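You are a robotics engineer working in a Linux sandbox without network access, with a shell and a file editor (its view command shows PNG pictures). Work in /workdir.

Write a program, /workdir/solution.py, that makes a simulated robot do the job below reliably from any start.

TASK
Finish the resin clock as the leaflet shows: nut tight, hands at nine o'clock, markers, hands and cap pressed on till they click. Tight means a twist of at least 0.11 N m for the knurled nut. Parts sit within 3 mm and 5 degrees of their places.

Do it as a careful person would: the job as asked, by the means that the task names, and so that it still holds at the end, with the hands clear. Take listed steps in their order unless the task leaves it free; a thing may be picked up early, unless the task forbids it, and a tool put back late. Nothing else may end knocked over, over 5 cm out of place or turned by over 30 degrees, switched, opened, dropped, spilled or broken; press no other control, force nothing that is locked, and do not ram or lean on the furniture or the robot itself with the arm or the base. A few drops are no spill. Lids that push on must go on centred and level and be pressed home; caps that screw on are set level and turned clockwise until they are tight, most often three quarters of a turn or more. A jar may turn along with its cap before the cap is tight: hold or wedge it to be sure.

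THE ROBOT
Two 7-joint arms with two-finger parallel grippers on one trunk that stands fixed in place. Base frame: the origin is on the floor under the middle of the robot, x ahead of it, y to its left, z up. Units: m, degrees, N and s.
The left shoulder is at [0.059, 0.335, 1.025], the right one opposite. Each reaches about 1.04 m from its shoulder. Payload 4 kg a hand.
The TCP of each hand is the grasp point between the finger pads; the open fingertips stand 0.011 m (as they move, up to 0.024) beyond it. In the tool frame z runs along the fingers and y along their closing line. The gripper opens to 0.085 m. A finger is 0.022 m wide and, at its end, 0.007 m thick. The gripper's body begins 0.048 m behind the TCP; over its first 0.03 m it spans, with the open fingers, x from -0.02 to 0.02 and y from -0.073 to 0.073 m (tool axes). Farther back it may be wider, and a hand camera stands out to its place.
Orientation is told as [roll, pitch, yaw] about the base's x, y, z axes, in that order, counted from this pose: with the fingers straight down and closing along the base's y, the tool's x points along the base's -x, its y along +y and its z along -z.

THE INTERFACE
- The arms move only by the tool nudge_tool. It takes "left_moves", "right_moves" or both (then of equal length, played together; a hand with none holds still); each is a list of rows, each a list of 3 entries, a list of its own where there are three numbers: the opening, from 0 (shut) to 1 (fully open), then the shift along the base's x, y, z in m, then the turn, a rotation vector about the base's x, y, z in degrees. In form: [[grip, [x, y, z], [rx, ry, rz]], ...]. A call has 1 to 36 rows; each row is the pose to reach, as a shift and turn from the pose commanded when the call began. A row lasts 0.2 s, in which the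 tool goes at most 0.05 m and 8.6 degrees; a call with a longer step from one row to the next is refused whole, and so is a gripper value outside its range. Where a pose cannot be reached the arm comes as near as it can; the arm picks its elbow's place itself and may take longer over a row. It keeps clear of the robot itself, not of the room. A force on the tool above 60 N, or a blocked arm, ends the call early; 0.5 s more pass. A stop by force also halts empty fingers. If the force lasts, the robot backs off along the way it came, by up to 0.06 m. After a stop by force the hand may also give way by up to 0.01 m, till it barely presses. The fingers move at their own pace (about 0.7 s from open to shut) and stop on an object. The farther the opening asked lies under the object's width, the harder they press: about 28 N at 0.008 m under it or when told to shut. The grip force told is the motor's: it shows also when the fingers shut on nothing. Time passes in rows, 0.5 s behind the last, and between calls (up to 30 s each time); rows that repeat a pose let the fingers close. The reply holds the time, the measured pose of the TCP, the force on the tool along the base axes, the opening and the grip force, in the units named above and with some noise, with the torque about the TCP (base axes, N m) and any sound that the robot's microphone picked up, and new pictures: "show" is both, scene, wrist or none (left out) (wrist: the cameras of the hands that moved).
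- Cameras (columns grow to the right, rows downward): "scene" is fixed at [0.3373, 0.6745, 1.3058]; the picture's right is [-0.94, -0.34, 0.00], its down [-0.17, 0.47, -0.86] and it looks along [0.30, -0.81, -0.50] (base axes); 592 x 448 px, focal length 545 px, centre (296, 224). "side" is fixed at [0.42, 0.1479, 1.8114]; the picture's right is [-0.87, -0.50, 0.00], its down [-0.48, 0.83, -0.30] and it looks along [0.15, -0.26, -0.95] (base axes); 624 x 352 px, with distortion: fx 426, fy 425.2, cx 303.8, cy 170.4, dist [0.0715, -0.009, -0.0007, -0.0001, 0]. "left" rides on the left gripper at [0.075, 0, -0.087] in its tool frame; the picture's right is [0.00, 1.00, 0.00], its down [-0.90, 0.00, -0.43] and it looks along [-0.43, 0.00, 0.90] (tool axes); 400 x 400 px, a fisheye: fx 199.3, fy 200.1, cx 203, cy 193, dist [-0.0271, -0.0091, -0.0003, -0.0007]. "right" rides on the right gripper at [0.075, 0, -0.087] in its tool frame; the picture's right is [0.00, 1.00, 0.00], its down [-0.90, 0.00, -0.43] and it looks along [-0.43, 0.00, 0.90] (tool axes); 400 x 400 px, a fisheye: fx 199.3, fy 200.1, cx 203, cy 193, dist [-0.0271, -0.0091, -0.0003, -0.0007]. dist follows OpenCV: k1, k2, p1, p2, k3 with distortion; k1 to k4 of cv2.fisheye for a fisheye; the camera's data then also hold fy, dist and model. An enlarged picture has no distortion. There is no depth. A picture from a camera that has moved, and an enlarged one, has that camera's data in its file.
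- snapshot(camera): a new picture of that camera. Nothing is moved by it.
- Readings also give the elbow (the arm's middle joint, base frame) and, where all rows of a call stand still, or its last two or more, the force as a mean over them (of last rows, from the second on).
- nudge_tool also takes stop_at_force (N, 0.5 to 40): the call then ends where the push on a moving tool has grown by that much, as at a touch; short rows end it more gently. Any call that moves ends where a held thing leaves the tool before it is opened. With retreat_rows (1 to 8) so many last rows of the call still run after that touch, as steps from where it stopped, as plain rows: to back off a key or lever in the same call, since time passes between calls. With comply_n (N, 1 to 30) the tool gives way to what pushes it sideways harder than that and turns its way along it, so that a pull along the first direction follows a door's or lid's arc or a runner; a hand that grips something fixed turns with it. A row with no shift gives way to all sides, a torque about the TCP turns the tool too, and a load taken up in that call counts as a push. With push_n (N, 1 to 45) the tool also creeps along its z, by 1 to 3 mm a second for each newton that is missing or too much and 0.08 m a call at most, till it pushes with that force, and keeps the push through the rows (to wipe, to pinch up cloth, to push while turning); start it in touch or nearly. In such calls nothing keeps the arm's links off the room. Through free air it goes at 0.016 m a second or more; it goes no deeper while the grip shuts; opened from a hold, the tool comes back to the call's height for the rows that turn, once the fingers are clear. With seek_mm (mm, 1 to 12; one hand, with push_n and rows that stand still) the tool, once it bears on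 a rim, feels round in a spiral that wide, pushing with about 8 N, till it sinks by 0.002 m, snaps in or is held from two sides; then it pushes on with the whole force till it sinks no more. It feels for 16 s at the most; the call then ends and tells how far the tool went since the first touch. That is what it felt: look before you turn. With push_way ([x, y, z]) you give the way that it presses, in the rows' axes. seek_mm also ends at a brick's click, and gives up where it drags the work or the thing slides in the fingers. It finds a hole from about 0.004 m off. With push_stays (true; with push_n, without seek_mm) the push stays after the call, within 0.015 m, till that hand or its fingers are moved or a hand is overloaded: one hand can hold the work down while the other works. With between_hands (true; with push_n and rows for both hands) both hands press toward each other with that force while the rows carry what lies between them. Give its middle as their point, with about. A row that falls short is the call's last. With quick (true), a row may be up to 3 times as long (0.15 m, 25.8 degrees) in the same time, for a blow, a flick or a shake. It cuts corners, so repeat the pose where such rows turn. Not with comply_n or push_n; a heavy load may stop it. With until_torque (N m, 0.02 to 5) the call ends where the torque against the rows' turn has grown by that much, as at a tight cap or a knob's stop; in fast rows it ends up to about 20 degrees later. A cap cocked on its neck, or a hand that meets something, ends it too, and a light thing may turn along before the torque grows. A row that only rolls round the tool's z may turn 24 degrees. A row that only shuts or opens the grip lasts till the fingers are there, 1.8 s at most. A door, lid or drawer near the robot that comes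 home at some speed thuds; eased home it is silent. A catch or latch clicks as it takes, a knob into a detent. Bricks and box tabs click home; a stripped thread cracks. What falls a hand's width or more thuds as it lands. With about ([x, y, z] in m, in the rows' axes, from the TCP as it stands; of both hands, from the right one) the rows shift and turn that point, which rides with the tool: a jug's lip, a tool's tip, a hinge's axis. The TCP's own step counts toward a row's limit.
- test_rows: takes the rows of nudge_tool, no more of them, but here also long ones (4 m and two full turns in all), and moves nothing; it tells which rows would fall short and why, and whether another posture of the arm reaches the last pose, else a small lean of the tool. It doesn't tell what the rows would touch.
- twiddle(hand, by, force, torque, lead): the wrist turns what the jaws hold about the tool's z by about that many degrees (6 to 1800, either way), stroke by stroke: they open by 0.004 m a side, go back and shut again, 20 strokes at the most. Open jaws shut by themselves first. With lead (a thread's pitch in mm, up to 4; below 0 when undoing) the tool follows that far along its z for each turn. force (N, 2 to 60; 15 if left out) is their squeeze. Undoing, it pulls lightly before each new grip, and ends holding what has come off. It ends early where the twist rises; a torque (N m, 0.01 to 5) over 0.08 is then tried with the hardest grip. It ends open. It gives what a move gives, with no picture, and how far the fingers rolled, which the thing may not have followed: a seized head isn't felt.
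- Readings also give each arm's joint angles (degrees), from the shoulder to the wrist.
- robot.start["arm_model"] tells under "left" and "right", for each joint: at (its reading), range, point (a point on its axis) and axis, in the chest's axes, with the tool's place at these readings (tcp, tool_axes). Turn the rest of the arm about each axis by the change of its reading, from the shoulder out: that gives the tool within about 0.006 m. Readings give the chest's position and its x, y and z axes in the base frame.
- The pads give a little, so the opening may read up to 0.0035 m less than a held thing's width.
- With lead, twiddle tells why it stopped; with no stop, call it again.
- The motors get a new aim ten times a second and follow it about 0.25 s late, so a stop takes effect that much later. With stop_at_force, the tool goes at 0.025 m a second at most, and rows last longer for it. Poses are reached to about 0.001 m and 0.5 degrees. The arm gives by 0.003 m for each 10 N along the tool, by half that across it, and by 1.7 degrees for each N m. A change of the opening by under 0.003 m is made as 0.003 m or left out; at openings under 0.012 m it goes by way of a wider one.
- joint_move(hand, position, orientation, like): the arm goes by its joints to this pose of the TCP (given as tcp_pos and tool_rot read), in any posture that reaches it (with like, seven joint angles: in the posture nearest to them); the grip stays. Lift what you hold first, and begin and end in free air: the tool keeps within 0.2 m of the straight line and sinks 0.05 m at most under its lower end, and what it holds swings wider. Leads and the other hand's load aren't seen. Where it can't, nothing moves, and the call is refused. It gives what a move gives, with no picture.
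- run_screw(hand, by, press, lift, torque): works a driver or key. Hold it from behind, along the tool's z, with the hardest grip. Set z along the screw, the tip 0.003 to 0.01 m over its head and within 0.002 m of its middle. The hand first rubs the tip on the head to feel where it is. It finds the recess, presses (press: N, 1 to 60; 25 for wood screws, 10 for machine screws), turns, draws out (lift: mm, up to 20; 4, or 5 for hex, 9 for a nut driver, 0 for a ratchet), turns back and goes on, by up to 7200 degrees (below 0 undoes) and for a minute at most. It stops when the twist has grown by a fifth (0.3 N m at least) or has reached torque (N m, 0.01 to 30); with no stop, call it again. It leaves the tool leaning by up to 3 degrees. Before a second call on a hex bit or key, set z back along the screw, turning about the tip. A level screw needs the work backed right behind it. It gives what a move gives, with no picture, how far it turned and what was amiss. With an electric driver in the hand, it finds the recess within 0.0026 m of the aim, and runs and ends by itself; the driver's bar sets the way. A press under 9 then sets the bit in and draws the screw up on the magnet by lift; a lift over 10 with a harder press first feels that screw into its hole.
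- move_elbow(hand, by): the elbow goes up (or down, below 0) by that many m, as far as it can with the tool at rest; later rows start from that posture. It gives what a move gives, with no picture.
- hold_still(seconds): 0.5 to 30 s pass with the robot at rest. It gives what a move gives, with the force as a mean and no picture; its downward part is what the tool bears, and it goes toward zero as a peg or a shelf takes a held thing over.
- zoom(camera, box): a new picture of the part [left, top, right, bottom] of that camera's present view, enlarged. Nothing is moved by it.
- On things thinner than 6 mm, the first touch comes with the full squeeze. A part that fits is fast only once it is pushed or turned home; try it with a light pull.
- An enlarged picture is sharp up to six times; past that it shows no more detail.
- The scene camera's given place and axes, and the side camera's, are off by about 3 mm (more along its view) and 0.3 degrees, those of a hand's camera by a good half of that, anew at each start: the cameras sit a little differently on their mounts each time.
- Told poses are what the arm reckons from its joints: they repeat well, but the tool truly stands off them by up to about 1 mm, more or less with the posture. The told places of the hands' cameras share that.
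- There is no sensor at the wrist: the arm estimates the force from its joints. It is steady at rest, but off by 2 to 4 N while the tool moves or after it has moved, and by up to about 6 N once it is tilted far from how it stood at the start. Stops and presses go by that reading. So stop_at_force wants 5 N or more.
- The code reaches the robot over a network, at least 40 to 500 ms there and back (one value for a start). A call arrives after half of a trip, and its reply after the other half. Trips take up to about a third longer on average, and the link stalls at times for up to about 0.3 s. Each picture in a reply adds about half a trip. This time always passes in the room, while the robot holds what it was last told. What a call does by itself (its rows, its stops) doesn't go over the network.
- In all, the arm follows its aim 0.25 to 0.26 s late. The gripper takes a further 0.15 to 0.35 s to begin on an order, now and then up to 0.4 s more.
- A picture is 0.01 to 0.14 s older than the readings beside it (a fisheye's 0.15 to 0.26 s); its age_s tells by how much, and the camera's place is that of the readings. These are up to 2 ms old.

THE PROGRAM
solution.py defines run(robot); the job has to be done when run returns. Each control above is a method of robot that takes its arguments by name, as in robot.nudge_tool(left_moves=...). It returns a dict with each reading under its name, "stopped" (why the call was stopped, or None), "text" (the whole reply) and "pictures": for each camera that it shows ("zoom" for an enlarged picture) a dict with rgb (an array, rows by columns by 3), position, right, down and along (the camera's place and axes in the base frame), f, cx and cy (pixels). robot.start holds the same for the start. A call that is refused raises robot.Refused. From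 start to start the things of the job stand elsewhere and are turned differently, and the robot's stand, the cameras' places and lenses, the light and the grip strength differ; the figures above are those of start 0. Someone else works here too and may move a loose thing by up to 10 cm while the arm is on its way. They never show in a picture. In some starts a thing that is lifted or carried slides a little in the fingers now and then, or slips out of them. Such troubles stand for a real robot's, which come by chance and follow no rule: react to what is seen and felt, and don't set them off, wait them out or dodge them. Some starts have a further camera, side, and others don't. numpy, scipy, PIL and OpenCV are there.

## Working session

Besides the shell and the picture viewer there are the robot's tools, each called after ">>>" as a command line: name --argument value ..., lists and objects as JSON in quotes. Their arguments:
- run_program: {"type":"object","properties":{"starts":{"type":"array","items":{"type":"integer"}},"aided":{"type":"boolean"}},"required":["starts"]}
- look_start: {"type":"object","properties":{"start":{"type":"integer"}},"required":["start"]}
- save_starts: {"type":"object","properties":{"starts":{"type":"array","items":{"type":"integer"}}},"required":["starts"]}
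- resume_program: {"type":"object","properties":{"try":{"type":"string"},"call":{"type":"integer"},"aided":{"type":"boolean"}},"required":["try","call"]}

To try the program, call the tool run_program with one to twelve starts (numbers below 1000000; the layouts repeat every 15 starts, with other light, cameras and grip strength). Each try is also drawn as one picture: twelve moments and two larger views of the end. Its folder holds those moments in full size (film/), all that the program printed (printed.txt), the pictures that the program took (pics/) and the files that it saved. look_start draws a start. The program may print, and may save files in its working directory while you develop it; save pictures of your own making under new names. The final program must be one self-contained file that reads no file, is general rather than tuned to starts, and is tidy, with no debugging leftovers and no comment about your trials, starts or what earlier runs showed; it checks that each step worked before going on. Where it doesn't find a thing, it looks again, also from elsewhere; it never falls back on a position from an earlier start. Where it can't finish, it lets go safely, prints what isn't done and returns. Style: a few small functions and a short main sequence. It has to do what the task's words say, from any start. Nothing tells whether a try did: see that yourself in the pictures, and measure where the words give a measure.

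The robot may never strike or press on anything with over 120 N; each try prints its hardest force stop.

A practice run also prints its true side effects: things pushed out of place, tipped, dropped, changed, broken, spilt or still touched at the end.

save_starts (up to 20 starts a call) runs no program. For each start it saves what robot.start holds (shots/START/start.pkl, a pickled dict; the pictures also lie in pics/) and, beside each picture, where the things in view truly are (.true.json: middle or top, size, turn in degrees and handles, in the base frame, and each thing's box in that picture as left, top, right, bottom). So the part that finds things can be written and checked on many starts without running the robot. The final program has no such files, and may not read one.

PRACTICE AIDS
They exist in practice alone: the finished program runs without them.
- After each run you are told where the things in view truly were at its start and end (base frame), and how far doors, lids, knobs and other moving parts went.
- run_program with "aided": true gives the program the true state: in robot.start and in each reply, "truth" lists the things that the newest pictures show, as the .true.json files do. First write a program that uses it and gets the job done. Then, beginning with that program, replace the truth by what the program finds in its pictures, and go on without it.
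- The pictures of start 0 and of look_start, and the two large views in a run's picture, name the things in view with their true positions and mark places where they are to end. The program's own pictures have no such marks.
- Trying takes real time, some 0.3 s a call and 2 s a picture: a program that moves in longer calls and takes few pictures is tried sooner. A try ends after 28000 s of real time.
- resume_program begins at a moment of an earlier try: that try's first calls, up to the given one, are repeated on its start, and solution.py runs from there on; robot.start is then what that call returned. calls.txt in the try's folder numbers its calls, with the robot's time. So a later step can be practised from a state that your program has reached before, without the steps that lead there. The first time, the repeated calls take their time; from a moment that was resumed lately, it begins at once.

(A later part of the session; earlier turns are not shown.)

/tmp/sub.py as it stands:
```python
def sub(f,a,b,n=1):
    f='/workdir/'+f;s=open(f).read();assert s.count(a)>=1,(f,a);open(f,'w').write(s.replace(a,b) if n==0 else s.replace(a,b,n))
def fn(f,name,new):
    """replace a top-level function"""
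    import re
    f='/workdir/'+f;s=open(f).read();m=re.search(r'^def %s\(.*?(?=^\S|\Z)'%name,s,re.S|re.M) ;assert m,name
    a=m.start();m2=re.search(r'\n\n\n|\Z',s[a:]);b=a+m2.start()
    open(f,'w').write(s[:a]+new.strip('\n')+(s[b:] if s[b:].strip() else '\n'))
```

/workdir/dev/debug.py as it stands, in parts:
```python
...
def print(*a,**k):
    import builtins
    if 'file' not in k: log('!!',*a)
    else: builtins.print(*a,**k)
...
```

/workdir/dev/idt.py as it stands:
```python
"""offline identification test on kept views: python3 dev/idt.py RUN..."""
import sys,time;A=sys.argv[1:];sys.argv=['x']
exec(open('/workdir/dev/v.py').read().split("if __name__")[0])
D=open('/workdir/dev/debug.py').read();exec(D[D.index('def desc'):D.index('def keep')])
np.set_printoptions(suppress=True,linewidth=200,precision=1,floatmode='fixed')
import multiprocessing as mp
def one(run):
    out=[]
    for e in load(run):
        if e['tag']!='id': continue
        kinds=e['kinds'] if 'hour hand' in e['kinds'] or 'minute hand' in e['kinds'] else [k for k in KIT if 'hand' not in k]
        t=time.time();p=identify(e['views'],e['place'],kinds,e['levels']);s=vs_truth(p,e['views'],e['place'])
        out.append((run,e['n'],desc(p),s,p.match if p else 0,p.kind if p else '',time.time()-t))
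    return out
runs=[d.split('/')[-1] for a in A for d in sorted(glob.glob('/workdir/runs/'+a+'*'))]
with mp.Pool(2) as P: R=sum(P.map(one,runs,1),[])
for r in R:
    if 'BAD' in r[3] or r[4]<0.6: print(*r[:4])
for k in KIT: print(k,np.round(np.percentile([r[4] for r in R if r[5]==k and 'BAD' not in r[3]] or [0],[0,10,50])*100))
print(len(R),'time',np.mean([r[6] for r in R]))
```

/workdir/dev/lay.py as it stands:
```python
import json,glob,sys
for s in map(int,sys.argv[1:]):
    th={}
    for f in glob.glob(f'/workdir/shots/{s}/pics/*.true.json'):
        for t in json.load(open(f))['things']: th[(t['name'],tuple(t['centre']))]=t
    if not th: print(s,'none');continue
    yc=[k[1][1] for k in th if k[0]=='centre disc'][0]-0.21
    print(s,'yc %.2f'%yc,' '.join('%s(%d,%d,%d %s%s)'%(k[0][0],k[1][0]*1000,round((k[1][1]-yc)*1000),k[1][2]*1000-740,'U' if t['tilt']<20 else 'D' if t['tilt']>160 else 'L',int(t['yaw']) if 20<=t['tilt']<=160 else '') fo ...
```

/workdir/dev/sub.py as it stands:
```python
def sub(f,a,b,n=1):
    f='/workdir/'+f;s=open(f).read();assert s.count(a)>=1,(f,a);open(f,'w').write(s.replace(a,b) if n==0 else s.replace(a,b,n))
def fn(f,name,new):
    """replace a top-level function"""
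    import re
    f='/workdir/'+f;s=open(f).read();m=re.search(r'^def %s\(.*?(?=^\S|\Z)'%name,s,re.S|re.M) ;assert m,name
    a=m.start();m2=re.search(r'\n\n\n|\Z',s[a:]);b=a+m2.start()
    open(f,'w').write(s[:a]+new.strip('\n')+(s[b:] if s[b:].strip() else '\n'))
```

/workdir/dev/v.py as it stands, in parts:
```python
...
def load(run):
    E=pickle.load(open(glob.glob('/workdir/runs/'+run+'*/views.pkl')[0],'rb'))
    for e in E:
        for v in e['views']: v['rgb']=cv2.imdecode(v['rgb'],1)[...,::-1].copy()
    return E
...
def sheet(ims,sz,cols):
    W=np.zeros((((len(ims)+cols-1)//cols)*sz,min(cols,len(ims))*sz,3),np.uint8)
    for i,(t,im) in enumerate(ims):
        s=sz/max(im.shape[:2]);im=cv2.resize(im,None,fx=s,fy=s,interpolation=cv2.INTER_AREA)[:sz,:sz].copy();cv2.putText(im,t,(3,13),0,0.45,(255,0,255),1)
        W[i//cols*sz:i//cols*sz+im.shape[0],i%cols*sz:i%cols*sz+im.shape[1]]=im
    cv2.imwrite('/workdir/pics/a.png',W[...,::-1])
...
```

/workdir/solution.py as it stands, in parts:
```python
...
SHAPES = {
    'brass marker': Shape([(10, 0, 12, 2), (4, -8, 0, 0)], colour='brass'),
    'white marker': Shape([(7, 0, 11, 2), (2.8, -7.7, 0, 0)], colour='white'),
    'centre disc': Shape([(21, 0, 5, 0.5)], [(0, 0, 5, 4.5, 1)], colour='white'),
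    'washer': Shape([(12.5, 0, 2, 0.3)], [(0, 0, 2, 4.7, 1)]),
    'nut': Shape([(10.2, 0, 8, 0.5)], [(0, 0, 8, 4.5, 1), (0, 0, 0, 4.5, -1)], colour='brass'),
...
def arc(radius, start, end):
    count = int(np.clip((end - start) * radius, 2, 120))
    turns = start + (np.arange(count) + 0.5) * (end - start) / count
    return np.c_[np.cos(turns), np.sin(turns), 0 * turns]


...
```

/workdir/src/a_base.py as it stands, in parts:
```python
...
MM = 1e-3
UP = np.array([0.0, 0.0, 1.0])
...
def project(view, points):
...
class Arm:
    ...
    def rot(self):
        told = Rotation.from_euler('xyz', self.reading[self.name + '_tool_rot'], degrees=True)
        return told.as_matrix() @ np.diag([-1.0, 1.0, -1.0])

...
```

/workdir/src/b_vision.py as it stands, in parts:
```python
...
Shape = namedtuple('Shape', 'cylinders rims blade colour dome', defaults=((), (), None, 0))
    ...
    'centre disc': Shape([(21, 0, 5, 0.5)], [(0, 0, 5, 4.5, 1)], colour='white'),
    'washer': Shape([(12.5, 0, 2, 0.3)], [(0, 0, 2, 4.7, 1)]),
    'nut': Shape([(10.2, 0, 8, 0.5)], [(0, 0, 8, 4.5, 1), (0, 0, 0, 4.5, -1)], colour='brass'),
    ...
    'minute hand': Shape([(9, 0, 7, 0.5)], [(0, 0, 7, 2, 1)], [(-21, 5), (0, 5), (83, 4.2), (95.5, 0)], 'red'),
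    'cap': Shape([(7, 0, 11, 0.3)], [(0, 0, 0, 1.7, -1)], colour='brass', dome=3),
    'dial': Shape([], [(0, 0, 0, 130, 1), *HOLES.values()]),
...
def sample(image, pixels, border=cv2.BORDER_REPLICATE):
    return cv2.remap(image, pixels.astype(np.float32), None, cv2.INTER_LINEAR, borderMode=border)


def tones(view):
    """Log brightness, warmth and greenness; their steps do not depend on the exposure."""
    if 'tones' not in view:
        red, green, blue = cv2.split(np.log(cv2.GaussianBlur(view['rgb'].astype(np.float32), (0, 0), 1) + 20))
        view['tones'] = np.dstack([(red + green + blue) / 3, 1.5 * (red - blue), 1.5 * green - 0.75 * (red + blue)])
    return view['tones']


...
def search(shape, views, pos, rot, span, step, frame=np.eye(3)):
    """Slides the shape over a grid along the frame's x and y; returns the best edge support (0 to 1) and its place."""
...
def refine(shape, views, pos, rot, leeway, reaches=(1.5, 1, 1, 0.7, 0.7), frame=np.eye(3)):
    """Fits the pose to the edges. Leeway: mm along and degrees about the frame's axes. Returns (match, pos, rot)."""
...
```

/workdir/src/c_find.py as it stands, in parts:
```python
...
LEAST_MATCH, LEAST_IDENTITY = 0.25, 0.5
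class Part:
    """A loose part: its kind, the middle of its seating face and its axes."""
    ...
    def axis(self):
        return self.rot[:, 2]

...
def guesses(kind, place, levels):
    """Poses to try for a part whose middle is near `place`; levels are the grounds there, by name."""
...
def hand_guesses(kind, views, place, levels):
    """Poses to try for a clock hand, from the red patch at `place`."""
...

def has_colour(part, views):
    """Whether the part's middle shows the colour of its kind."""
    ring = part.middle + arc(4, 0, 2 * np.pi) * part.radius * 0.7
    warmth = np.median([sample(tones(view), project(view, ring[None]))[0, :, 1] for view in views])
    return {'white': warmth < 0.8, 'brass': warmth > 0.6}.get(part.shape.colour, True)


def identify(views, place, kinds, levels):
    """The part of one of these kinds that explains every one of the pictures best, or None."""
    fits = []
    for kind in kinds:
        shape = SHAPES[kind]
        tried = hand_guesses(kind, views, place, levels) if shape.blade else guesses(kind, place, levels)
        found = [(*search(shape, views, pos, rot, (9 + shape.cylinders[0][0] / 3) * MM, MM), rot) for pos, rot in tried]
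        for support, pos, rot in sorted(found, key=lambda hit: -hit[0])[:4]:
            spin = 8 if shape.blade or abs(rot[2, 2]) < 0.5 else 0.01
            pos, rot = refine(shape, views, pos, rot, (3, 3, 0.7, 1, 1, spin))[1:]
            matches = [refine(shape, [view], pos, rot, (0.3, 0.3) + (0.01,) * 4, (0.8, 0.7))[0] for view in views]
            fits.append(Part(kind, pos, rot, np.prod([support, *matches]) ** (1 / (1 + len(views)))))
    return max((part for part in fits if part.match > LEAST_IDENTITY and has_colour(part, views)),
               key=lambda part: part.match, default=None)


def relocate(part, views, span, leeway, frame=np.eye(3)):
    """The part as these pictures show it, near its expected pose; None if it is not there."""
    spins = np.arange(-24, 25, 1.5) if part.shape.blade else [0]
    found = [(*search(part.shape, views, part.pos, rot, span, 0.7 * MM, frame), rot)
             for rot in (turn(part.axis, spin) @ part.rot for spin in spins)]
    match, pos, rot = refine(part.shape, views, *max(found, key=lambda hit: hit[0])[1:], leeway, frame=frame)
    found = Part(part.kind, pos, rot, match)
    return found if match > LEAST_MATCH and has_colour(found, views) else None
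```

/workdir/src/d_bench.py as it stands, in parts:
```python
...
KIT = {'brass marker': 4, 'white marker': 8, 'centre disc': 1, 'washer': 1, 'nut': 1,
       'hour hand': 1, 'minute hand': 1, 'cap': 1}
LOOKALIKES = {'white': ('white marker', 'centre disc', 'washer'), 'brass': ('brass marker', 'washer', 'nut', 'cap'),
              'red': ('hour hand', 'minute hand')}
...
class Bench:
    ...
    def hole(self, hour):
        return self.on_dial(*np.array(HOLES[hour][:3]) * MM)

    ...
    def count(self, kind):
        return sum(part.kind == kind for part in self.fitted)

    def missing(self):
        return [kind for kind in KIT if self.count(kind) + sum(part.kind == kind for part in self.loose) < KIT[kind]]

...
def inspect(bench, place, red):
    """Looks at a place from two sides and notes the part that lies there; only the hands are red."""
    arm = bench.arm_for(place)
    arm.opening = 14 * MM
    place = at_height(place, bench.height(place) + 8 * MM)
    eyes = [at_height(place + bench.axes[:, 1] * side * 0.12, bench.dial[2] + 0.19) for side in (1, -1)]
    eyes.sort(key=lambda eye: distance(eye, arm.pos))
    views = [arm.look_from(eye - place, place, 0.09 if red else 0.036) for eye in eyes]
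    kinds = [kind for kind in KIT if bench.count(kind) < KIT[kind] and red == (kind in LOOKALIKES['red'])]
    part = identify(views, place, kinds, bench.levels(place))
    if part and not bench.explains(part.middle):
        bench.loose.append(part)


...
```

View /workdir/pics/a.png

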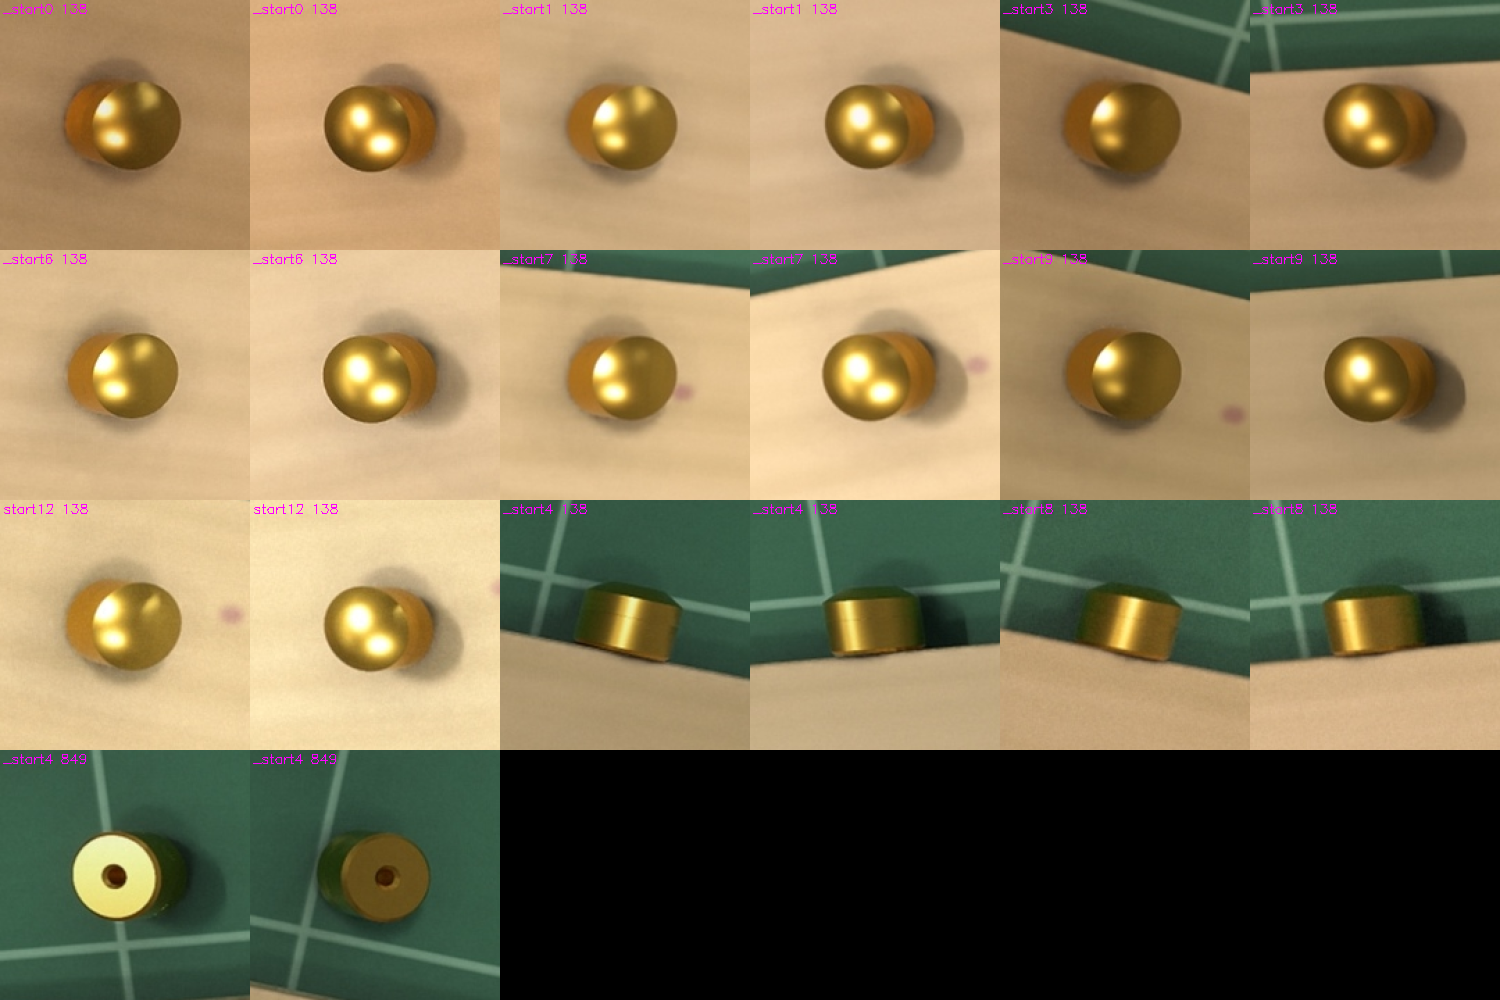

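```bash
cd /workdir && python3 dev/lay.py 0 1 2 3 4 5 6 7 8 9 10 11 12 14 | sed 's/ w(/\n   w(/' | cut -c1-260; grep -A14 "== step cap" runs/022_start7/log.txt | cut -c1-170; cat > /tmp/c3.py <<'EOF'
import sys,pickle;sys.argv=['x']
exec(open('/workdir/dev/v.py').read().split("if __name__")[0])
ims=[]
yc={107:-.13,110:-.08,115:-.13,116:-.13,118:-.13}
for s in yc:
    O=pickle.load(open('runs/012_start%d/out.pkl'%s,'rb'))
    best=None
    P=np.array([0.85,yc[s]-0.19,0.755])
    for k,v in O.items():
        if 'tile' in k:
            v=v if isinstance(v,dict) and 'rgb' in v else None
            if v is None: continue
            d=np.linalg.norm(np.array(v['position'])[:2]-P[:2])
            if best is None or d<best[0]: best=(d,k,v)
    if best is None: print(s,list(O)[:20],type(O[list(O)[3]]));continue
    v=best[2];rgb=v['rgb'] if v['rgb'].ndim==3 else cv2.imdecode(v['rgb'],1)[...,::-1]
    ims.append(('%d %s'%(s,best[1]),rgb))
sheet(ims,400,3)
EOF
python3 /tmp/c3.py
```

```text
0 yc -0.13 b(527,-281,10 L78) b(599,-379,22 U) b(603,-191,22 U) b(626,-449,10 U) k(769,410,10 L-3)
   w(555,233,19 L-16) w(557,200,19 L84) w(590,373,19 L70) w(606,310,19 L42) w(664,343,19 L54) w(695,205,25 U) w(695,255,25 U) w(741,288,19 L72)
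1 yc -0.13 b(562,-249,22 U) b(563,-189,22 U) b(589,-321,22 U) b(641,-423,10 L177) k(765,342,16 U)
   w(583,223,19 L23) w(630,355,25 U) w(650,181,19 L63) w(657,323,19 L-137) w(695,205,25 U) w(716,239,19 L68) w(723,366,19 L-154) w(747,289,19 L-8)
2 yc -0.13 b(506,-238,10 D) b(575,-195,22 U) b(578,-311,22 U) b(591,-361,22 U) k(745,323,16 U)
   w(562,245,19 L155) w(574,425,7 L129) w(584,188,19 L-162) w(630,305,25 U) w(661,414,9 D) w(695,205,25 U) w(695,305,25 U) w(722,275,19 L170)
3 yc 0.02 b(574,-168,22 U) b(589,-371,22 U) b(601,-257,22 U) b(655,-422,10 U) k(789,423,4 D)
   w(536,215,9 D) w(564,282,19 L-54) w(591,238,19 L-52) w(606,378,19 L-102) w(654,411,7 L46) w(695,205,25 U) w(695,255,25 U) w(737,274,19 L-168)
4 yc -0.08 b(533,-316,10 L91) b(568,-226,22 U) b(582,-283,22 U) b(655,-176,22 U) k(785,345,16 U)
   w(542,217,9 D) w(584,284,19 L8) w(598,321,19 L-22) w(665,171,19 L31) w(695,205,25 U) w(695,305,25 U) w(721,251,19 L-63) w(725,358,19 L57)
5 yc -0.08 b(531,-159,10 U) b(563,-418,10 L-176) b(604,-197,22 U) b(653,-303,22 U) k(751,470,4 U)
   w(572,208,19 L-66) w(592,274,19 L-117) w(610,425,9 D) w(660,320,19 L0) w(695,205,25 U) w(695,255,25 U) w(749,322,19 L2) w(759,385,19 L101)
6 yc -0.18 b(557,-251,22 U) b(560,-368,22 U) b(568,-129,22 U) b(573,-323,22 U) k(757,376,16 U)
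   w(535,136,9 D) w(580,383,19 L100) w(604,293,19 L-94) w(656,220,19 L-69) w(665,302,19 L-61) w(673,243,19 L98) w(695,205,25 U) w(695,355,25 U)
7 yc -0.18 b(507,-178,10 D) b(515,-245,10 D) b(580,-447,10 D) b(586,-302,22 U) k(780,394,16 U)
   w(556,294,19 L-71) w(563,357,19 L-9) w(615,155,19 L8) w(630,255,25 U) w(661,226,19 L112) w(695,205,25 U) w(730,350,19 L-26) w(739,293,19 L-136)
8 yc -0.13 b(567,-236,22 U) b(580,-193,22 U) b(590,-321,22 U) b(630,-305,26 U) k(785,371,16 U)
   w(577,330,19 L84) w(580,367,19 L36) w(604,184,19 L16) w(649,261,19 L-10) w(670,449,9 D) w(695,205,25 U) w(720,263,19 L108) w(723,312,19 L-168)
9 yc -0.08 b(553,-373,22 U) b(553,-261,22 U) b(560,-336,22 U) b(607,-163,22 U) k(784,373,16 U)
   w(521,160,7 L139) w(540,232,10 D) w(625,419,7 L-136) w(630,305,25 U) w(660,233,19 L-14) w(669,397,19 L-169) w(695,205,25 U) w(727,284,19 L-90)
10 yc -0.13 b(560,-153,22 U) b(575,-285,22 U) b(590,-249,22 U) b(660,-351,22 L-78) k(732,346,16 U)
   w(563,279,19 L78) w(569,145,19 L-159) w(656,237,19 L-74) w(660,360,19 L135) w(695,205,25 U) w(695,255,25 U) w(695,355,25 U) w(722,309,19 L-76)
11 yc -0.13 b(554,-169,22 U) b(583,-265,22 U) b(589,-437,10 D) b(630,-305,26 U) k(736,343,16 U)
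   w(534,243,7 L-83) w(540,321,9 D) w(594,204,19 L160) w(654,323,19 L19) w(657,446,9 D) w(695,205,25 U) w(695,255,25 U) w(695,305,25 U)
12 yc -0.08 b(591,-234,22 U) b(593,-277,22 U) b(629,-166,22 L2) b(633,-386,22 U) k(686,441,4 U)
   w(577,321,19 L-99) w(599,236,19 L-44) w(610,153,19 L-69) w(630,305,25 U) w(657,243,19 L-49) w(695,205,25 U) w(695,305,25 U) w(744,322,19 L-126)
14 yc 0.02 b(556,-325,22 U) b(575,-217,22 U) b(581,-396,22 U) b(606,-272,22 U) k(734,324,16 U)
   w(536,144,7 L-173) w(579,284,19 L-57) w(616,426,9 D) w(630,305,25 U) w(671,372,19 L-117) w(695,205,25 U) w(695,255,25 U) w(695,305,25 U)
781/1483 == step cap 1
782/1484 pick right cap [ 863.0 -380.4  752.3]U m0.79 twist 0 lean 18 open 24 
785/1488   relocate cap [ 862.7 -380.4  752.3]U m0.81 shift [-0.3  0.0 -0.0] turn 0.0 truth:none
788/1494   take right off [ 0.3  0.0 -0.1] w14.1 F [ 2.5 -0.2 -1.1]
795/1505   gauge [-0.0 -0.0 -0.6]
799/1509   seat [ 731.0 -181.1  773.9] shift [ 0.3 -1.3 -0.0] m0.73
800/1509   relocate cap [ 701.7 -160.1  818.4]U m0.73 shift [ 0.3 -0.0  0.0] turn 1.3 truth:none
804/1515     ~ nudge_tool heard: snap
804/1515   mate tries 1 at [-0.4  0.1 30.5] lean 17
812/1527   press 30 excess -0.1 clicked
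812/1527 !! The clock is finished.
814/1532 real 1762 s, cpu 54
```

View /workdir/pics/a.png

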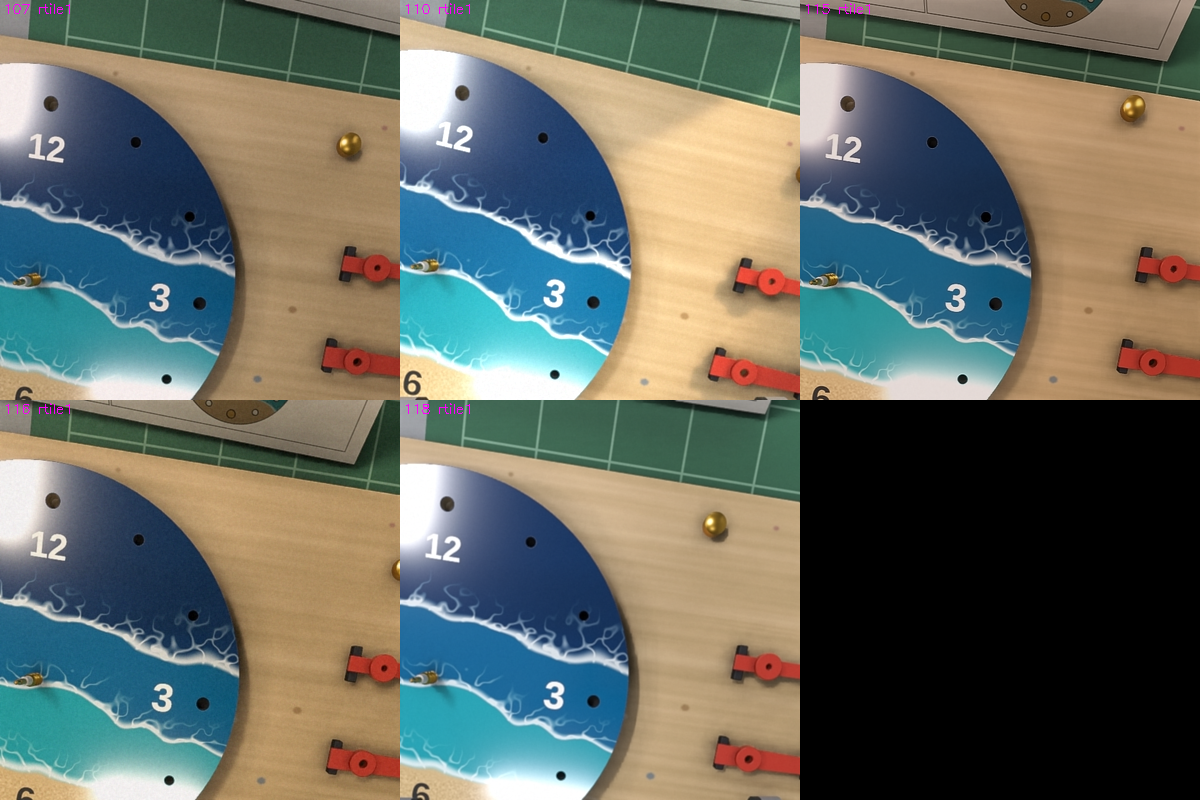

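```bash
cd /workdir && grep -n "'cap'" runs/022_start7/solution.py | head; grep -n "'cap':" runs/025_start8/solution.py; grep -A60 "== step cap" runs/025_start8/log.txt | cut -c1-170
```

```text
262:    'cap': Shape([(7, 0, 11.5, 5.5)], colour='brass'),
623:       'hour hand': 1, 'minute hand': 1, 'cap': 1}
624:LOOKALIKES = {'white': ('white marker', 'centre disc', 'washer'), 'brass': ('brass marker', 'washer', 'nut', 'cap'),
1123:STACK = {'centre disc': 0, 'washer': 5 * MM, 'nut': 7 * MM, 'hour hand': 15.5 * MM, 'minute hand': 23 * MM, 'cap': 30 * MM}
1173:    if kind == 'cap':
1182:    entered = SHAFT_TOP - 1.5 * MM if kind == 'cap' else min(STACK[kind] + 11 * MM, SHAFT_TOP - 6 * MM)
1183:    shaft = mate(arm, shaft, way, SHAFT_TOP + (0 if kind == 'cap' else 4 * MM), entered, 1.5 * MM)
1226:    press_home(arm, kind, part.pos + UP * part.height, 0 if kind == 'cap' else 8 * MM)
1231:           ('nut', screw_on), ('hour hand', press_on), ('minute hand', press_on), ('cap', press_on)]
264:    'cap': Shape([(7, 0, 11.5, 5.5)], colour='brass'),
630:       'hour hand': 1, 'minute hand': 1, 'cap': 1}
1188:STACK = {'centre disc': 0, 'washer': 5 * MM, 'nut': 7 * MM, 'hour hand': 15.5 * MM, 'minute hand': 23 * MM, 'cap': 30 * MM}
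1242:    if kind == 'cap':
761/1781 == step cap 1
761/1781 drag cap [ 878.8 -293.2  746.8]L-1/-2 m0.60 way 300
766/1796 take_stock 0.09 missing ['cap']
773/1807 identify [ 884.3 -303.7] cap [ 879.3 -302.9  746.6]L-0/-1 m0.65 truth:none
773/1807 stock done; missing []
773/1807 drag cap [ 879.3 -302.9  746.6]L-0/-1 m0.65 way 300
778/1822 take_stock 0.09 missing ['cap']
784/1832 identify [ 898.3 -307.1] cap [ 897.6 -310.7  746.2]L84/0 m0.73 truth:none
784/1832 stock done; missing []
784/1832 pick right cap [ 897.6 -310.7  746.2]L84/0 m0.73 twist -8 lean 30 open 20 rough
787/1837   relocate cap [ 898.0 -311.1  746.2]L87/0 m0.66 shift [ 0.5 -0.3 -0.0] turn 2.5 truth:none
790/1844   take right off [ 0.1 -0.1  0.8] w14.0 F [-1.1 -1.3  0.1]
792/1848 put_down right tip False
801/1869 identify [ 770.0 -290.2] cap [ 770.2 -286.8  757.9]L-86/-0 m0.70 truth:none
801/1869 pick right cap [ 770.2 -286.8  757.9]L-86/-0 m0.70 twist -90 lean 0 open 22 rough
804/1876   relocate cap [ 770.7 -286.1  757.9]L-87/-0 m0.66 shift [ 0.5  0.7 -0.0] turn 0.3 truth:none
807/1883   take right off [-0.0 -0.3 -0.5] w14.0 F [ 0.5 -0.1  0.8]
809/1886 put_down right tip True
818/1906 identify [ 770.0 -290.2] cap [ 776.2 -285.3  758.3]L-93/0 m0.70 truth:none
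818/1906 !! cap: the cap could not be brought into a pose to be taken; trying again
822/1912 identify [ 775.9 -291.0] cap [ 776.7 -285.0  758.5]L-96/-0 m0.71 truth:none
822/1912 pick right cap [ 776.7 -285.0  758.5]L-96/-0 m0.71 twist -99 lean 0 open 22 rough
825/1919   relocate cap [ 776.6 -285.3  758.5]L-97/-0 m0.62 shift [-0.0 -0.3 -0.0] turn 1.1 truth:none
828/1926   take right off [ 0.3  0.0 -0.3] w14.0 F [ 0.3  0.2 -0.1]
830/1929 put_down right tip True
839/1950 identify [ 770.0 -290.2] cap [ 777.2 -295.4  758.0]L93/-0 m0.71 truth:none
839/1950 pick right cap [ 777.2 -295.4  758.0]L93/-0 m0.71 twist 79 lean 10 open 24 rough
842/1956   relocate cap [ 777.5 -295.6  758.0]L93/-0 m0.58 shift [ 0.2 -0.3 -0.0] turn 0.3 truth:none
845/1963   take right off [ 0.3  0.2 -0.2] w14.0 F [-0.9 -0.3  1.5]
847/1966 put_down right tip True
856/1986 identify [ 770.0 -290.2] cap [ 774.2 -286.7  757.9]L-92/-0 m0.71 truth:none
856/1986 pick right cap [ 774.2 -286.7  757.9]L-92/-0 m0.71 twist -95 lean 0 open 22 rough
859/1994   relocate cap [ 774.5 -285.8  757.9]L-92/-0 m0.66 shift [ 0.2  0.9 -0.0] turn 0.5 truth:none
862/2001   take right off [ 0.3 -0.0 -0.2] w14.0 F [0.4 0.3 0.5]
864/2004 put_down right tip True
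873/2024 identify [ 770.0 -290.2] cap [ 777.0 -294.6  758.0]L96/-0 m0.70 truth:none
873/2024 pick right cap [ 777.0 -294.6  758.0]L96/-0 m0.70 twist 92 lean 0 open 22 rough
876/2031   relocate cap [ 777.4 -294.4  758.0]L96/-0 m0.69 shift [ 0.4  0.2 -0.0] turn 0.3 truth:none
879/2038   take right off [-0.2  0.5  0.1] w13.6 F [-0.1  0.2  0.5]
881/2042 put_down right tip True
890/2062 identify [ 770.0 -290.2] cap [ 775.8 -285.8  758.0]L-90/-0 m0.70 truth:none
890/2062 !! cap: the cap could not be brought into a pose to be taken; trying again
894/2067 identify [ 775.8 -291.6] cap [ 775.8 -293.9  758.1]L92/-0 m0.70 truth:none
894/2067 pick right cap [ 775.8 -293.9  758.1]L92/-0 m0.70 twist 88 lean 0 open 22 rough
897/2075   relocate cap [ 776.1 -293.3  758.1]L92/-0 m0.68 shift [ 0.3  0.5 -0.0] turn 0.7 truth:none
900/2082   take right off [-0.3  0.1  0.4] w14.0 F [ 0.6 -0.3  0.6]
902/2085 put_down right tip True
911/2105 identify [ 770.0 -290.2] cap [ 776.0 -294.2  758.3]L94/-0 m0.71 truth:none
911/2105 pick right cap [ 776.0 -294.2  758.3]L94/-0 m0.71 twist 91 lean 0 open 22 rough
914/2112   relocate cap [ 776.5 -293.7  758.3]L95/-0 m0.68 shift [ 0.5  0.5 -0.0] turn 0.4 truth:none
917/2119   take right off [0.2 0.4 0.0] w13.6 F [-0.1  0.3  0.8]
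919/2122 put_down right tip True
928/2142 identify [ 770.0 -290.2] cap [ 775.9 -294.5  758.2]L90/-0 m0.71 truth:none
928/2142 pick right cap [ 775.9 -294.5  758.2]L90/-0 m0.71 twist 87 lean 0 open 22 rough
931/2149   relocate cap [ 776.2 -294.1  758.2]L90/-0 m0.69 shift [ 0.3  0.4 -0.0] turn 0.2 truth:none
934/2156   take right off [-0.8  0.3 -0.3] w14.0 F [0.2 1.0 0.1]
936/2159 put_down right tip True
945/2179 identify [ 770.0 -290.2] cap [ 775.9 -293.8  757.7]L95/-0 m0.70 truth:none
945/2179 pick right cap [ 775.9 -293.8  757.7]L95/-0 m0.70 twist 91 lean 0 open 22 rough
948/2186   relocate cap [ 776.7 -294.0  757.7]L96/-0 m0.69 shift [ 0.8 -0.2 -0.0] turn 0.7 truth:none
951/2192   take right off [ 0.3 -0.7 -0.8] w14.0 F [ 0.6 -0.3  0.8]
```

```bash
cd /workdir && tail -32 runs/025_start8/log.txt | cut -c1-170; python3 dev/v.py 250 6 025_start8 801 818 822 839 856 1000-1100
```

```text
931/2149   relocate cap [ 776.2 -294.1  758.2]L90/-0 m0.69 shift [ 0.3  0.4 -0.0] turn 0.2 truth:none
934/2156   take right off [-0.8  0.3 -0.3] w14.0 F [0.2 1.0 0.1]
936/2159 put_down right tip True
945/2179 identify [ 770.0 -290.2] cap [ 775.9 -293.8  757.7]L95/-0 m0.70 truth:none
945/2179 pick right cap [ 775.9 -293.8  757.7]L95/-0 m0.70 twist 91 lean 0 open 22 rough
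948/2186   relocate cap [ 776.7 -294.0  757.7]L96/-0 m0.69 shift [ 0.8 -0.2 -0.0] turn 0.7 truth:none
951/2192   take right off [ 0.3 -0.7 -0.8] w14.0 F [ 0.6 -0.3  0.8]
953/2196 put_down right tip True
962/2216 identify [ 770.0 -290.2] cap [ 775.3 -285.8  757.6]L-91/-0 m0.70 truth:none
962/2216 !! cap: the cap could not be brought into a pose to be taken; trying again
966/2222 identify [ 775.2 -291.5] cap [ 775.2 -293.8  758.1]L94/-0 m0.71 truth:none
966/2222 pick right cap [ 775.2 -293.8  758.1]L94/-0 m0.71 twist 90 lean 0 open 22 rough
969/2229   relocate cap [ 776.0 -293.7  758.1]L94/-0 m0.68 shift [ 0.8  0.1 -0.0] turn 0.3 truth:none
972/2236   take right off [ 0.6 -0.2  0.1] w14.0 F [ 0.4 -0.4  1.1]
974/2239 put_down right tip True
983/2259 identify [ 770.0 -290.2] cap [ 758.4 -288.7  759.0]L1/-0 m0.61 truth:none
983/2259 pick right cap [ 758.4 -288.7  759.0]L1/-0 m0.61 twist -3 lean 0 open 22 rough
986/2264   relocate cap [ 759.8 -288.4  758.9]L0/-0 m0.58 shift [ 1.4  0.3 -0.1] turn 0.5 truth:none
989/2272   take right off [ 0.2  0.0 -0.2] w13.6 F [ 0.0  0.1 -0.3]
991/2275 put_down right tip True
1000/2293 identify [ 760.0 -290.2] cap [ 754.9 -290.5  752.7]U m0.87 truth:none
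1000/2293 pick right cap [ 754.9 -290.5  752.7]U m0.87 twist 35 lean 15 open 24 
1003/2298   relocate cap [ 754.8 -290.8  752.7]U m0.78 shift [-0.1 -0.3  0.0] turn 0.0 truth:none
1006/2305   take right off [-0.1  0.4 -0.5] w14.0 F [-0.3 -1.2  1.1]
1014/2320   gauge [-0.0 -0.0 -0.9]
1018/2325   seat [ 729.5 -130.6  773.6] shift [-0.5 -0.5  0.0] m0.71
1019/2325   relocate cap [ 699.4 -112.2  818.5]U m0.76 shift [ 0.1 -0.1  0.0] turn 1.4 truth:none
1023/2333   mate tries 1 at [ 0.3 -0.2 31.5] lean 14
1024/2335     ~ nudge_tool heard: snap
1032/2350   press 26 excess -0.3 clicked
1032/2350 !! The clock is finished.
1033/2354 real 3900 s, cpu 161
```

View /workdir/pics/a.png

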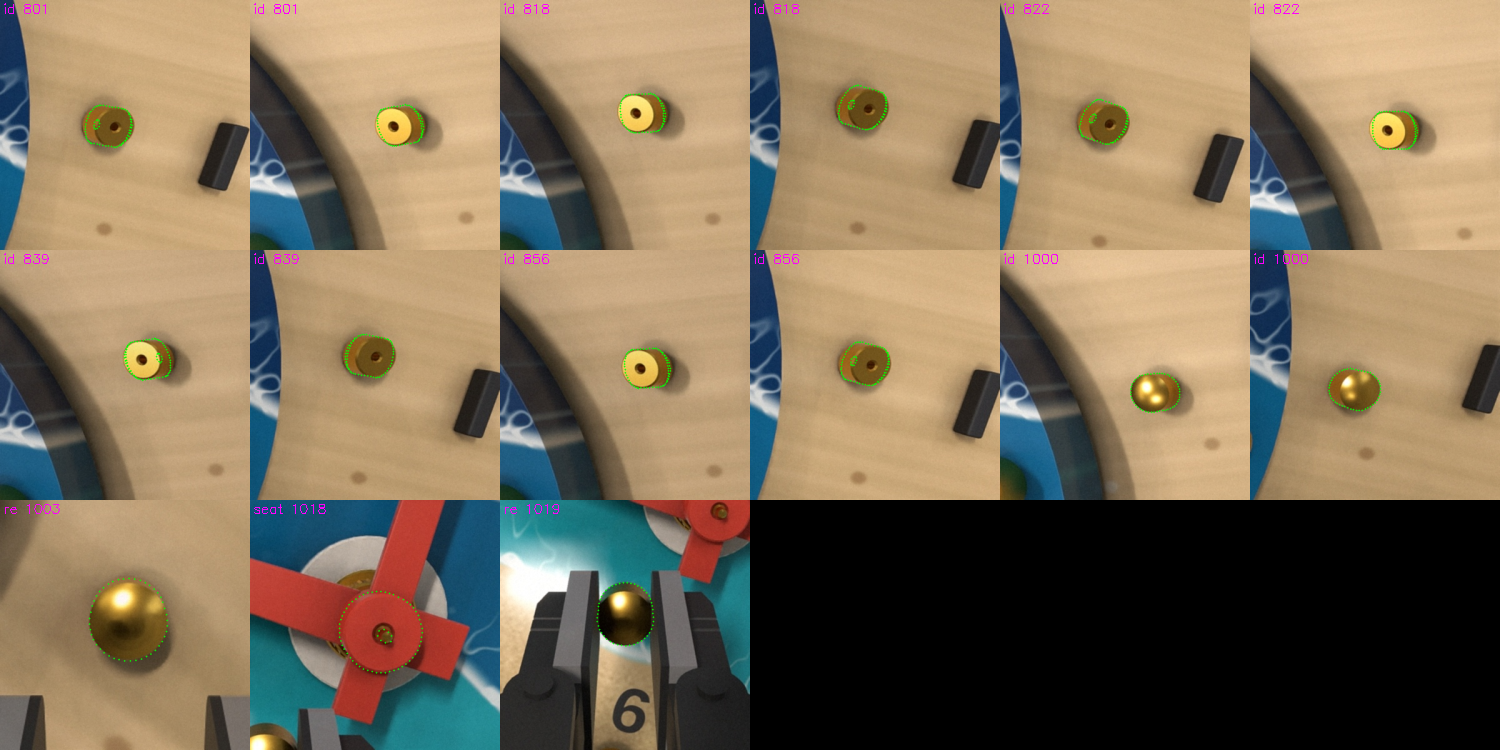

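```bash
cd /workdir && cat > /tmp/c4.py <<'EOF'
import sys,pickle;sys.argv=['x']
exec(open('/workdir/dev/v.py').read().split("if __name__")[0])
from collections import defaultdict
S=defaultdict(list);H=[]
for r in [d.split('/')[-1] for a in('022','025') for d in sorted(glob.glob('/workdir/runs/'+a+'*'))]:
    if not glob.glob('/workdir/runs/'+r+'/views.pkl'): continue
    for e in load(r):
        if e['tag'] in('id','re') and e['part']:
            p=Part(*e['part']);ring=arc(4,0,2*np.pi)*p.radius*0.7
            pts=p.pos+np.vstack([ring+UP*p.height*k for k in(.25,.75)])@p.rot.T
            T=np.vstack([sample(tones(v),project(v,pts[None]))[0] for v in e['views']])
            S[p.kind,e['tag']].append((np.median(T[:,1]+T[:,2]),np.median(T[:,1]),np.median(T[:,2]),r[-7:],e['n']))
        for v in e['views']: v.pop('tones',0)
for k,L in sorted(S.items()):
    A=np.array([l[:3] for l in L]);L.sort()
    print(k,len(L),'sum',np.percentile(A[:,0],[0,5,50,95,100]).round(2),'warm',np.percentile(A[:,1],[0,50,100]).round(2),[l[3:] for l in (L[:2] if SHAPES[k[0]].colour=='brass' else L[-2:])])
EOF
python3 /tmp/c4.py; grep -B1 -A8 "load axis \[.* -\?1.0\]" runs/025_start4/log.txt | cut -c1-200 | head -30; grep -h "left the tool" runs/0{17,18,22,23,24,25}*/log.txt | cut -c1-140
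```

```text
('brass marker', 'id') 39 sum [1.84 1.87 1.95 2.04 2.07] warm [1.44 1.53 1.69] [('_start1', 158), ('_start4', 272)]
('brass marker', 're') 63 sum [1.27 1.4  1.82 2.02 2.04] warm [1.08 1.44 1.65] [('_start7', 247), ('_start0', 281)]
('cap', 'id') 50 sum [1.37 1.84 1.89 1.97 2.  ] warm [0.89 1.48 1.62] [('_start8', 784), ('_start4', 849)]
('cap', 're') 38 sum [0.99 1.04 1.83 1.93 2.14] warm [0.82 1.43 1.74] [('_start4', 1171), ('_start4', 1463)]
('centre disc', 'id') 9 sum [0.07 0.08 0.15 0.26 0.28] warm [0.05 0.13 0.26] [('_start9', 101), ('_start0', 105)]
('centre disc', 're') 8 sum [0.09 0.09 0.16 0.26 0.26] warm [0.06 0.15 0.26] [('_start7', 649), ('_start0', 602)]
('hour hand', 'id') 9 sum [0.84 0.86 1.01 1.06 1.07] warm [1.31 1.58 1.66] [('_start8', 146), ('_start0', 146)]
('hour hand', 're') 8 sum [0.76 0.76 0.89 0.97 0.98] warm [1.25 1.4  1.51] [('_start8', 716), ('_start8', 734)]
('minute hand', 'id') 9 sum [0.83 0.84 0.88 0.97 0.98] warm [1.3  1.39 1.54] [('_start3', 142), ('_start0', 142)]
('minute hand', 're') 8 sum [0.82 0.82 1.   1.04 1.04] warm [1.33 1.53 1.63] [('_start7', 769), ('_start8', 761)]
('nut', 'id') 9 sum [1.88 1.88 1.9  2.06 2.06] warm [1.46 1.52 1.66] [('_start0', 129), ('_start1', 105)]
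('nut', 're') 13 sum [1.07 1.08 1.92 2.13 2.15] warm [0.89 1.49 1.75] [('_start0', 673), ('_start8', 672)]
('washer', 'id') 10 sum [1.84 1.86 1.95 2.04 2.06] warm [1.44 1.54 1.65] [('_start7', 97), ('_start0', 101)]
('washer', 're') 8 sum [1.04 1.06 1.62 2.11 2.13] warm [0.89 1.33 1.71] [('_start7', 664), ('_start0', 625)]
('white marker', 'id') 83 sum [0.08 0.09 0.16 0.28 0.29] warm [0.06 0.14 0.27] [('_start0', 113), ('_start0', 89)]
('white marker', 're') 125 sum [0.01 0.1  0.18 0.29 0.42] warm [-0.    0.17  0.42] [('_start9', 332), ('_start6', 281)]
377/769   take left off [ 0.3 -0.2 -0.0] w6.1 F [-1.4  1.8  0.2]
379/772 hand_over from left load axis [-0.2 -0.0  1.0]
384/786   relocate white marker [660.3 -79.4 872.5]L-91/-1 m0.97 shift [ 0.2 -0.1 -1.2] turn 1.0 truth: err[ 0.2 -1.0 -0.5] tilt90
387/793   take right off [-0.3  0.4  0.1] w13.3 F [-8.4 -1.5 -4.9]
389/795     ~ nudge_tool the left forearm leant on something, up to 21 N | stopped in row 3 (left hand): the arm was blocked; the commanded pose is now the measured one
389/795 !! white marker: stopped in row 3 (left hand): the arm was blocked; the commanded pose is now the measured one; trying again
391/803 put_down right tip False
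402/831 identify [ 579.7 -139.9] white marker [ 582.9 -145.8  758.2]L-40/-1 m0.71 truth: err[-0.9 -0.9 -0.8] tilt92
406/837 identify [ 587.0 -149.4] white marker [ 583.1 -145.6  758.6]L-40/-1 m0.72 truth: err[-0.7 -0.6 -0.5] tilt92
406/837 pick left white marker [583.6 205.7 758.8]L-70/-1 m0.74 twist -57 lean 0 open 12 
165/258     ~ nudge_tool stopped in row 4 (right hand): the held thing left the tool; the commanded pose is now the measured one
165/258 !! brass marker: stopped in row 4 (right hand): the held thing left the tool; the commanded pose is now the measured one; trying aga
366/560     ~ nudge_tool heard: thud | stopped in row 5 (left hand): the held thing left the tool; the commanded pose is now the measured on
366/560 !! white marker: stopped in row 5 (left hand): the held thing left the tool; the commanded pose is now the measured one; trying agai
1144/2339     ~ nudge_tool stopped in row 4 (right hand): the held thing left the tool; the commanded pose is now the measured one
1144/2339 !! cap: stopped in row 4 (right hand): the held thing left the tool; the commanded pose is now the measured one; trying again
```

```bash
cd /workdir && cat > /tmp/ed.py <<'EOF'
exec(open('/workdir/dev/sub.py').read())
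sub('src/b_vision.py',"""    'washer': Shape([(12.5, 0, 2, 0.3)], [(0, 0, 2, 4.7, 1)]),""","""    'washer': Shape([(12.5, 0, 2, 0.3)], [(0, 0, 2, 4.7, 1)], colour='brass'),""")
sub('src/b_vision.py',"""Shape([(7, 0, 11, 0.3)], [(0, 0, 0, 1.7, -1)], colour='brass', dome=3)""","""Shape([(7, 0, 10, 0.3)], [(0, 0, 0, 1.8, -1)], colour='brass', dome=2)""")
fn('src/c_find.py','has_colour','''
def tones_at(view, points):
    return sample(tones(view), project(view, points[None]))[0]


def has_colour(part, views, least_gold):
    """Whether the part's body shows the colour of its kind."""
    body = np.vstack([arc(4, 0, 2 * np.pi) * part.radius * 0.7 + UP * part.height * share for share in (0.25, 0.75)])
    gold = max(np.median(tones_at(view, part.pos + body @ part.rot.T)[:, 1:].sum(1)) for view in views)
    return {'white': gold < 0.7, 'brass': gold > least_gold}.get(part.shape.colour, True)


def right_way_up(part, views):
    """A cap has nearly the same outline both ways up, but only its underside shows a dark hole."""
    if part.kind != 'cap' or abs(part.axis[2]) < 0.5:
        return True
    face = part.pos + part.axis * (part.height - part.shape.dome * MM) * part.upright
    ring = arc(3, 0, 2 * np.pi) * MM
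    depth = [tones_at(view, face + 4 * ring)[:, 0].min() - tones_at(view, face + 0.8 * ring)[:, 0].mean() for view in views]
    return part.upright != (min(depth) > 0.1)
''')
fn('src/c_find.py','identify','''
def identify(views, place, kinds, levels):
    """The part that explains every one of the pictures best, or None; `kinds` gives each kind its likelihood."""
    fits = []
    for kind in kinds:
        shape = SHAPES[kind]
        tried = hand_guesses(kind, views, place, levels) if shape.blade else guesses(kind, place, levels)
        found = [(*search(shape, views, pos, rot, (9 + shape.cylinders[0][0] / 3) * MM, MM), rot) for pos, rot in tried]
        for support, pos, rot in sorted(found, key=lambda hit: -hit[0])[:6]:
            spin = 8 if shape.blade or abs(rot[2, 2]) < 0.5 else 0.01
            pos, rot = refine(shape, views, pos, rot, (3, 3, 0.7, 1, 1, spin))[1:]
            matches = [refine(shape, [view], pos, rot, (0.3, 0.3) + (0.01,) * 4, (0.8, 0.7))[0] for view in views]
            fits.append(Part(kind, pos, rot, np.prod([support, *matches]) ** (1 / (1 + len(views)))))
    fits = [part for part in fits if part.match > LEAST_IDENTITY and has_colour(part, views, 1.3) and right_way_up(part, views)]
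    return max(fits, key=lambda part: part.match * kinds[part.kind], default=None)
''')
sub('src/c_find.py',"has_colour(found, views) else","has_colour(found, views, 0.8) else")
sub('src/d_bench.py',"""    kinds = [kind for kind in KIT if bench.count(kind) < KIT[kind] and red == (kind in LOOKALIKES['red'])]""",
"""    kinds = {kind: 1 if kind in bench.missing() else 0.88 for kind in KIT
             if bench.count(kind) < KIT[kind] and red == (kind in LOOKALIKES['red'])}""")
sub('dev/idt.py',"kinds=e['kinds'] if 'hour hand' in e['kinds'] or 'minute hand' in e['kinds'] else [k for k in KIT if 'hand' not in k]",
"kinds={k:1 for k in (e['kinds'] if 'hour hand' in e['kinds'] or 'minute hand' in e['kinds'] else [k for k in KIT if 'hand' not in k])}")
sub('dev/idt.py',"if 'BAD' in r[3] or r[4]<0.6: print","if 'BAD' in r[3] or r[4]<0.6 or r[5]=='cap': print")
EOF
python3 /tmp/ed.py && time OMP_NUM_THREADS=1 python3 dev/idt.py 022 025 | cut -c1-130 | sed 's/truth:none//; s/^0..\_start//'
```

```text
multiprocessing.pool.RemoteTraceback: 
"""
Traceback (most recent call last):
  File "/workdir/dev/idt.py", line 9, in one
    for e in load(run):
             ~~~~^^^^^
  File "<string>", line 5, in load
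IndexError: list index out of range
"""

The above exception was the direct cause of the following exception:

Traceback (most recent call last):
  File "/workdir/dev/idt.py", line 16, in <module>
    with mp.Pool(2) as P: R=sum(P.map(one,runs,1),[])
                                ~~~~~^^^^^^^^^^^^
IndexError: list index out of range

real	6m19.500s
user	11m55.975s
sys	0m6.458s
```

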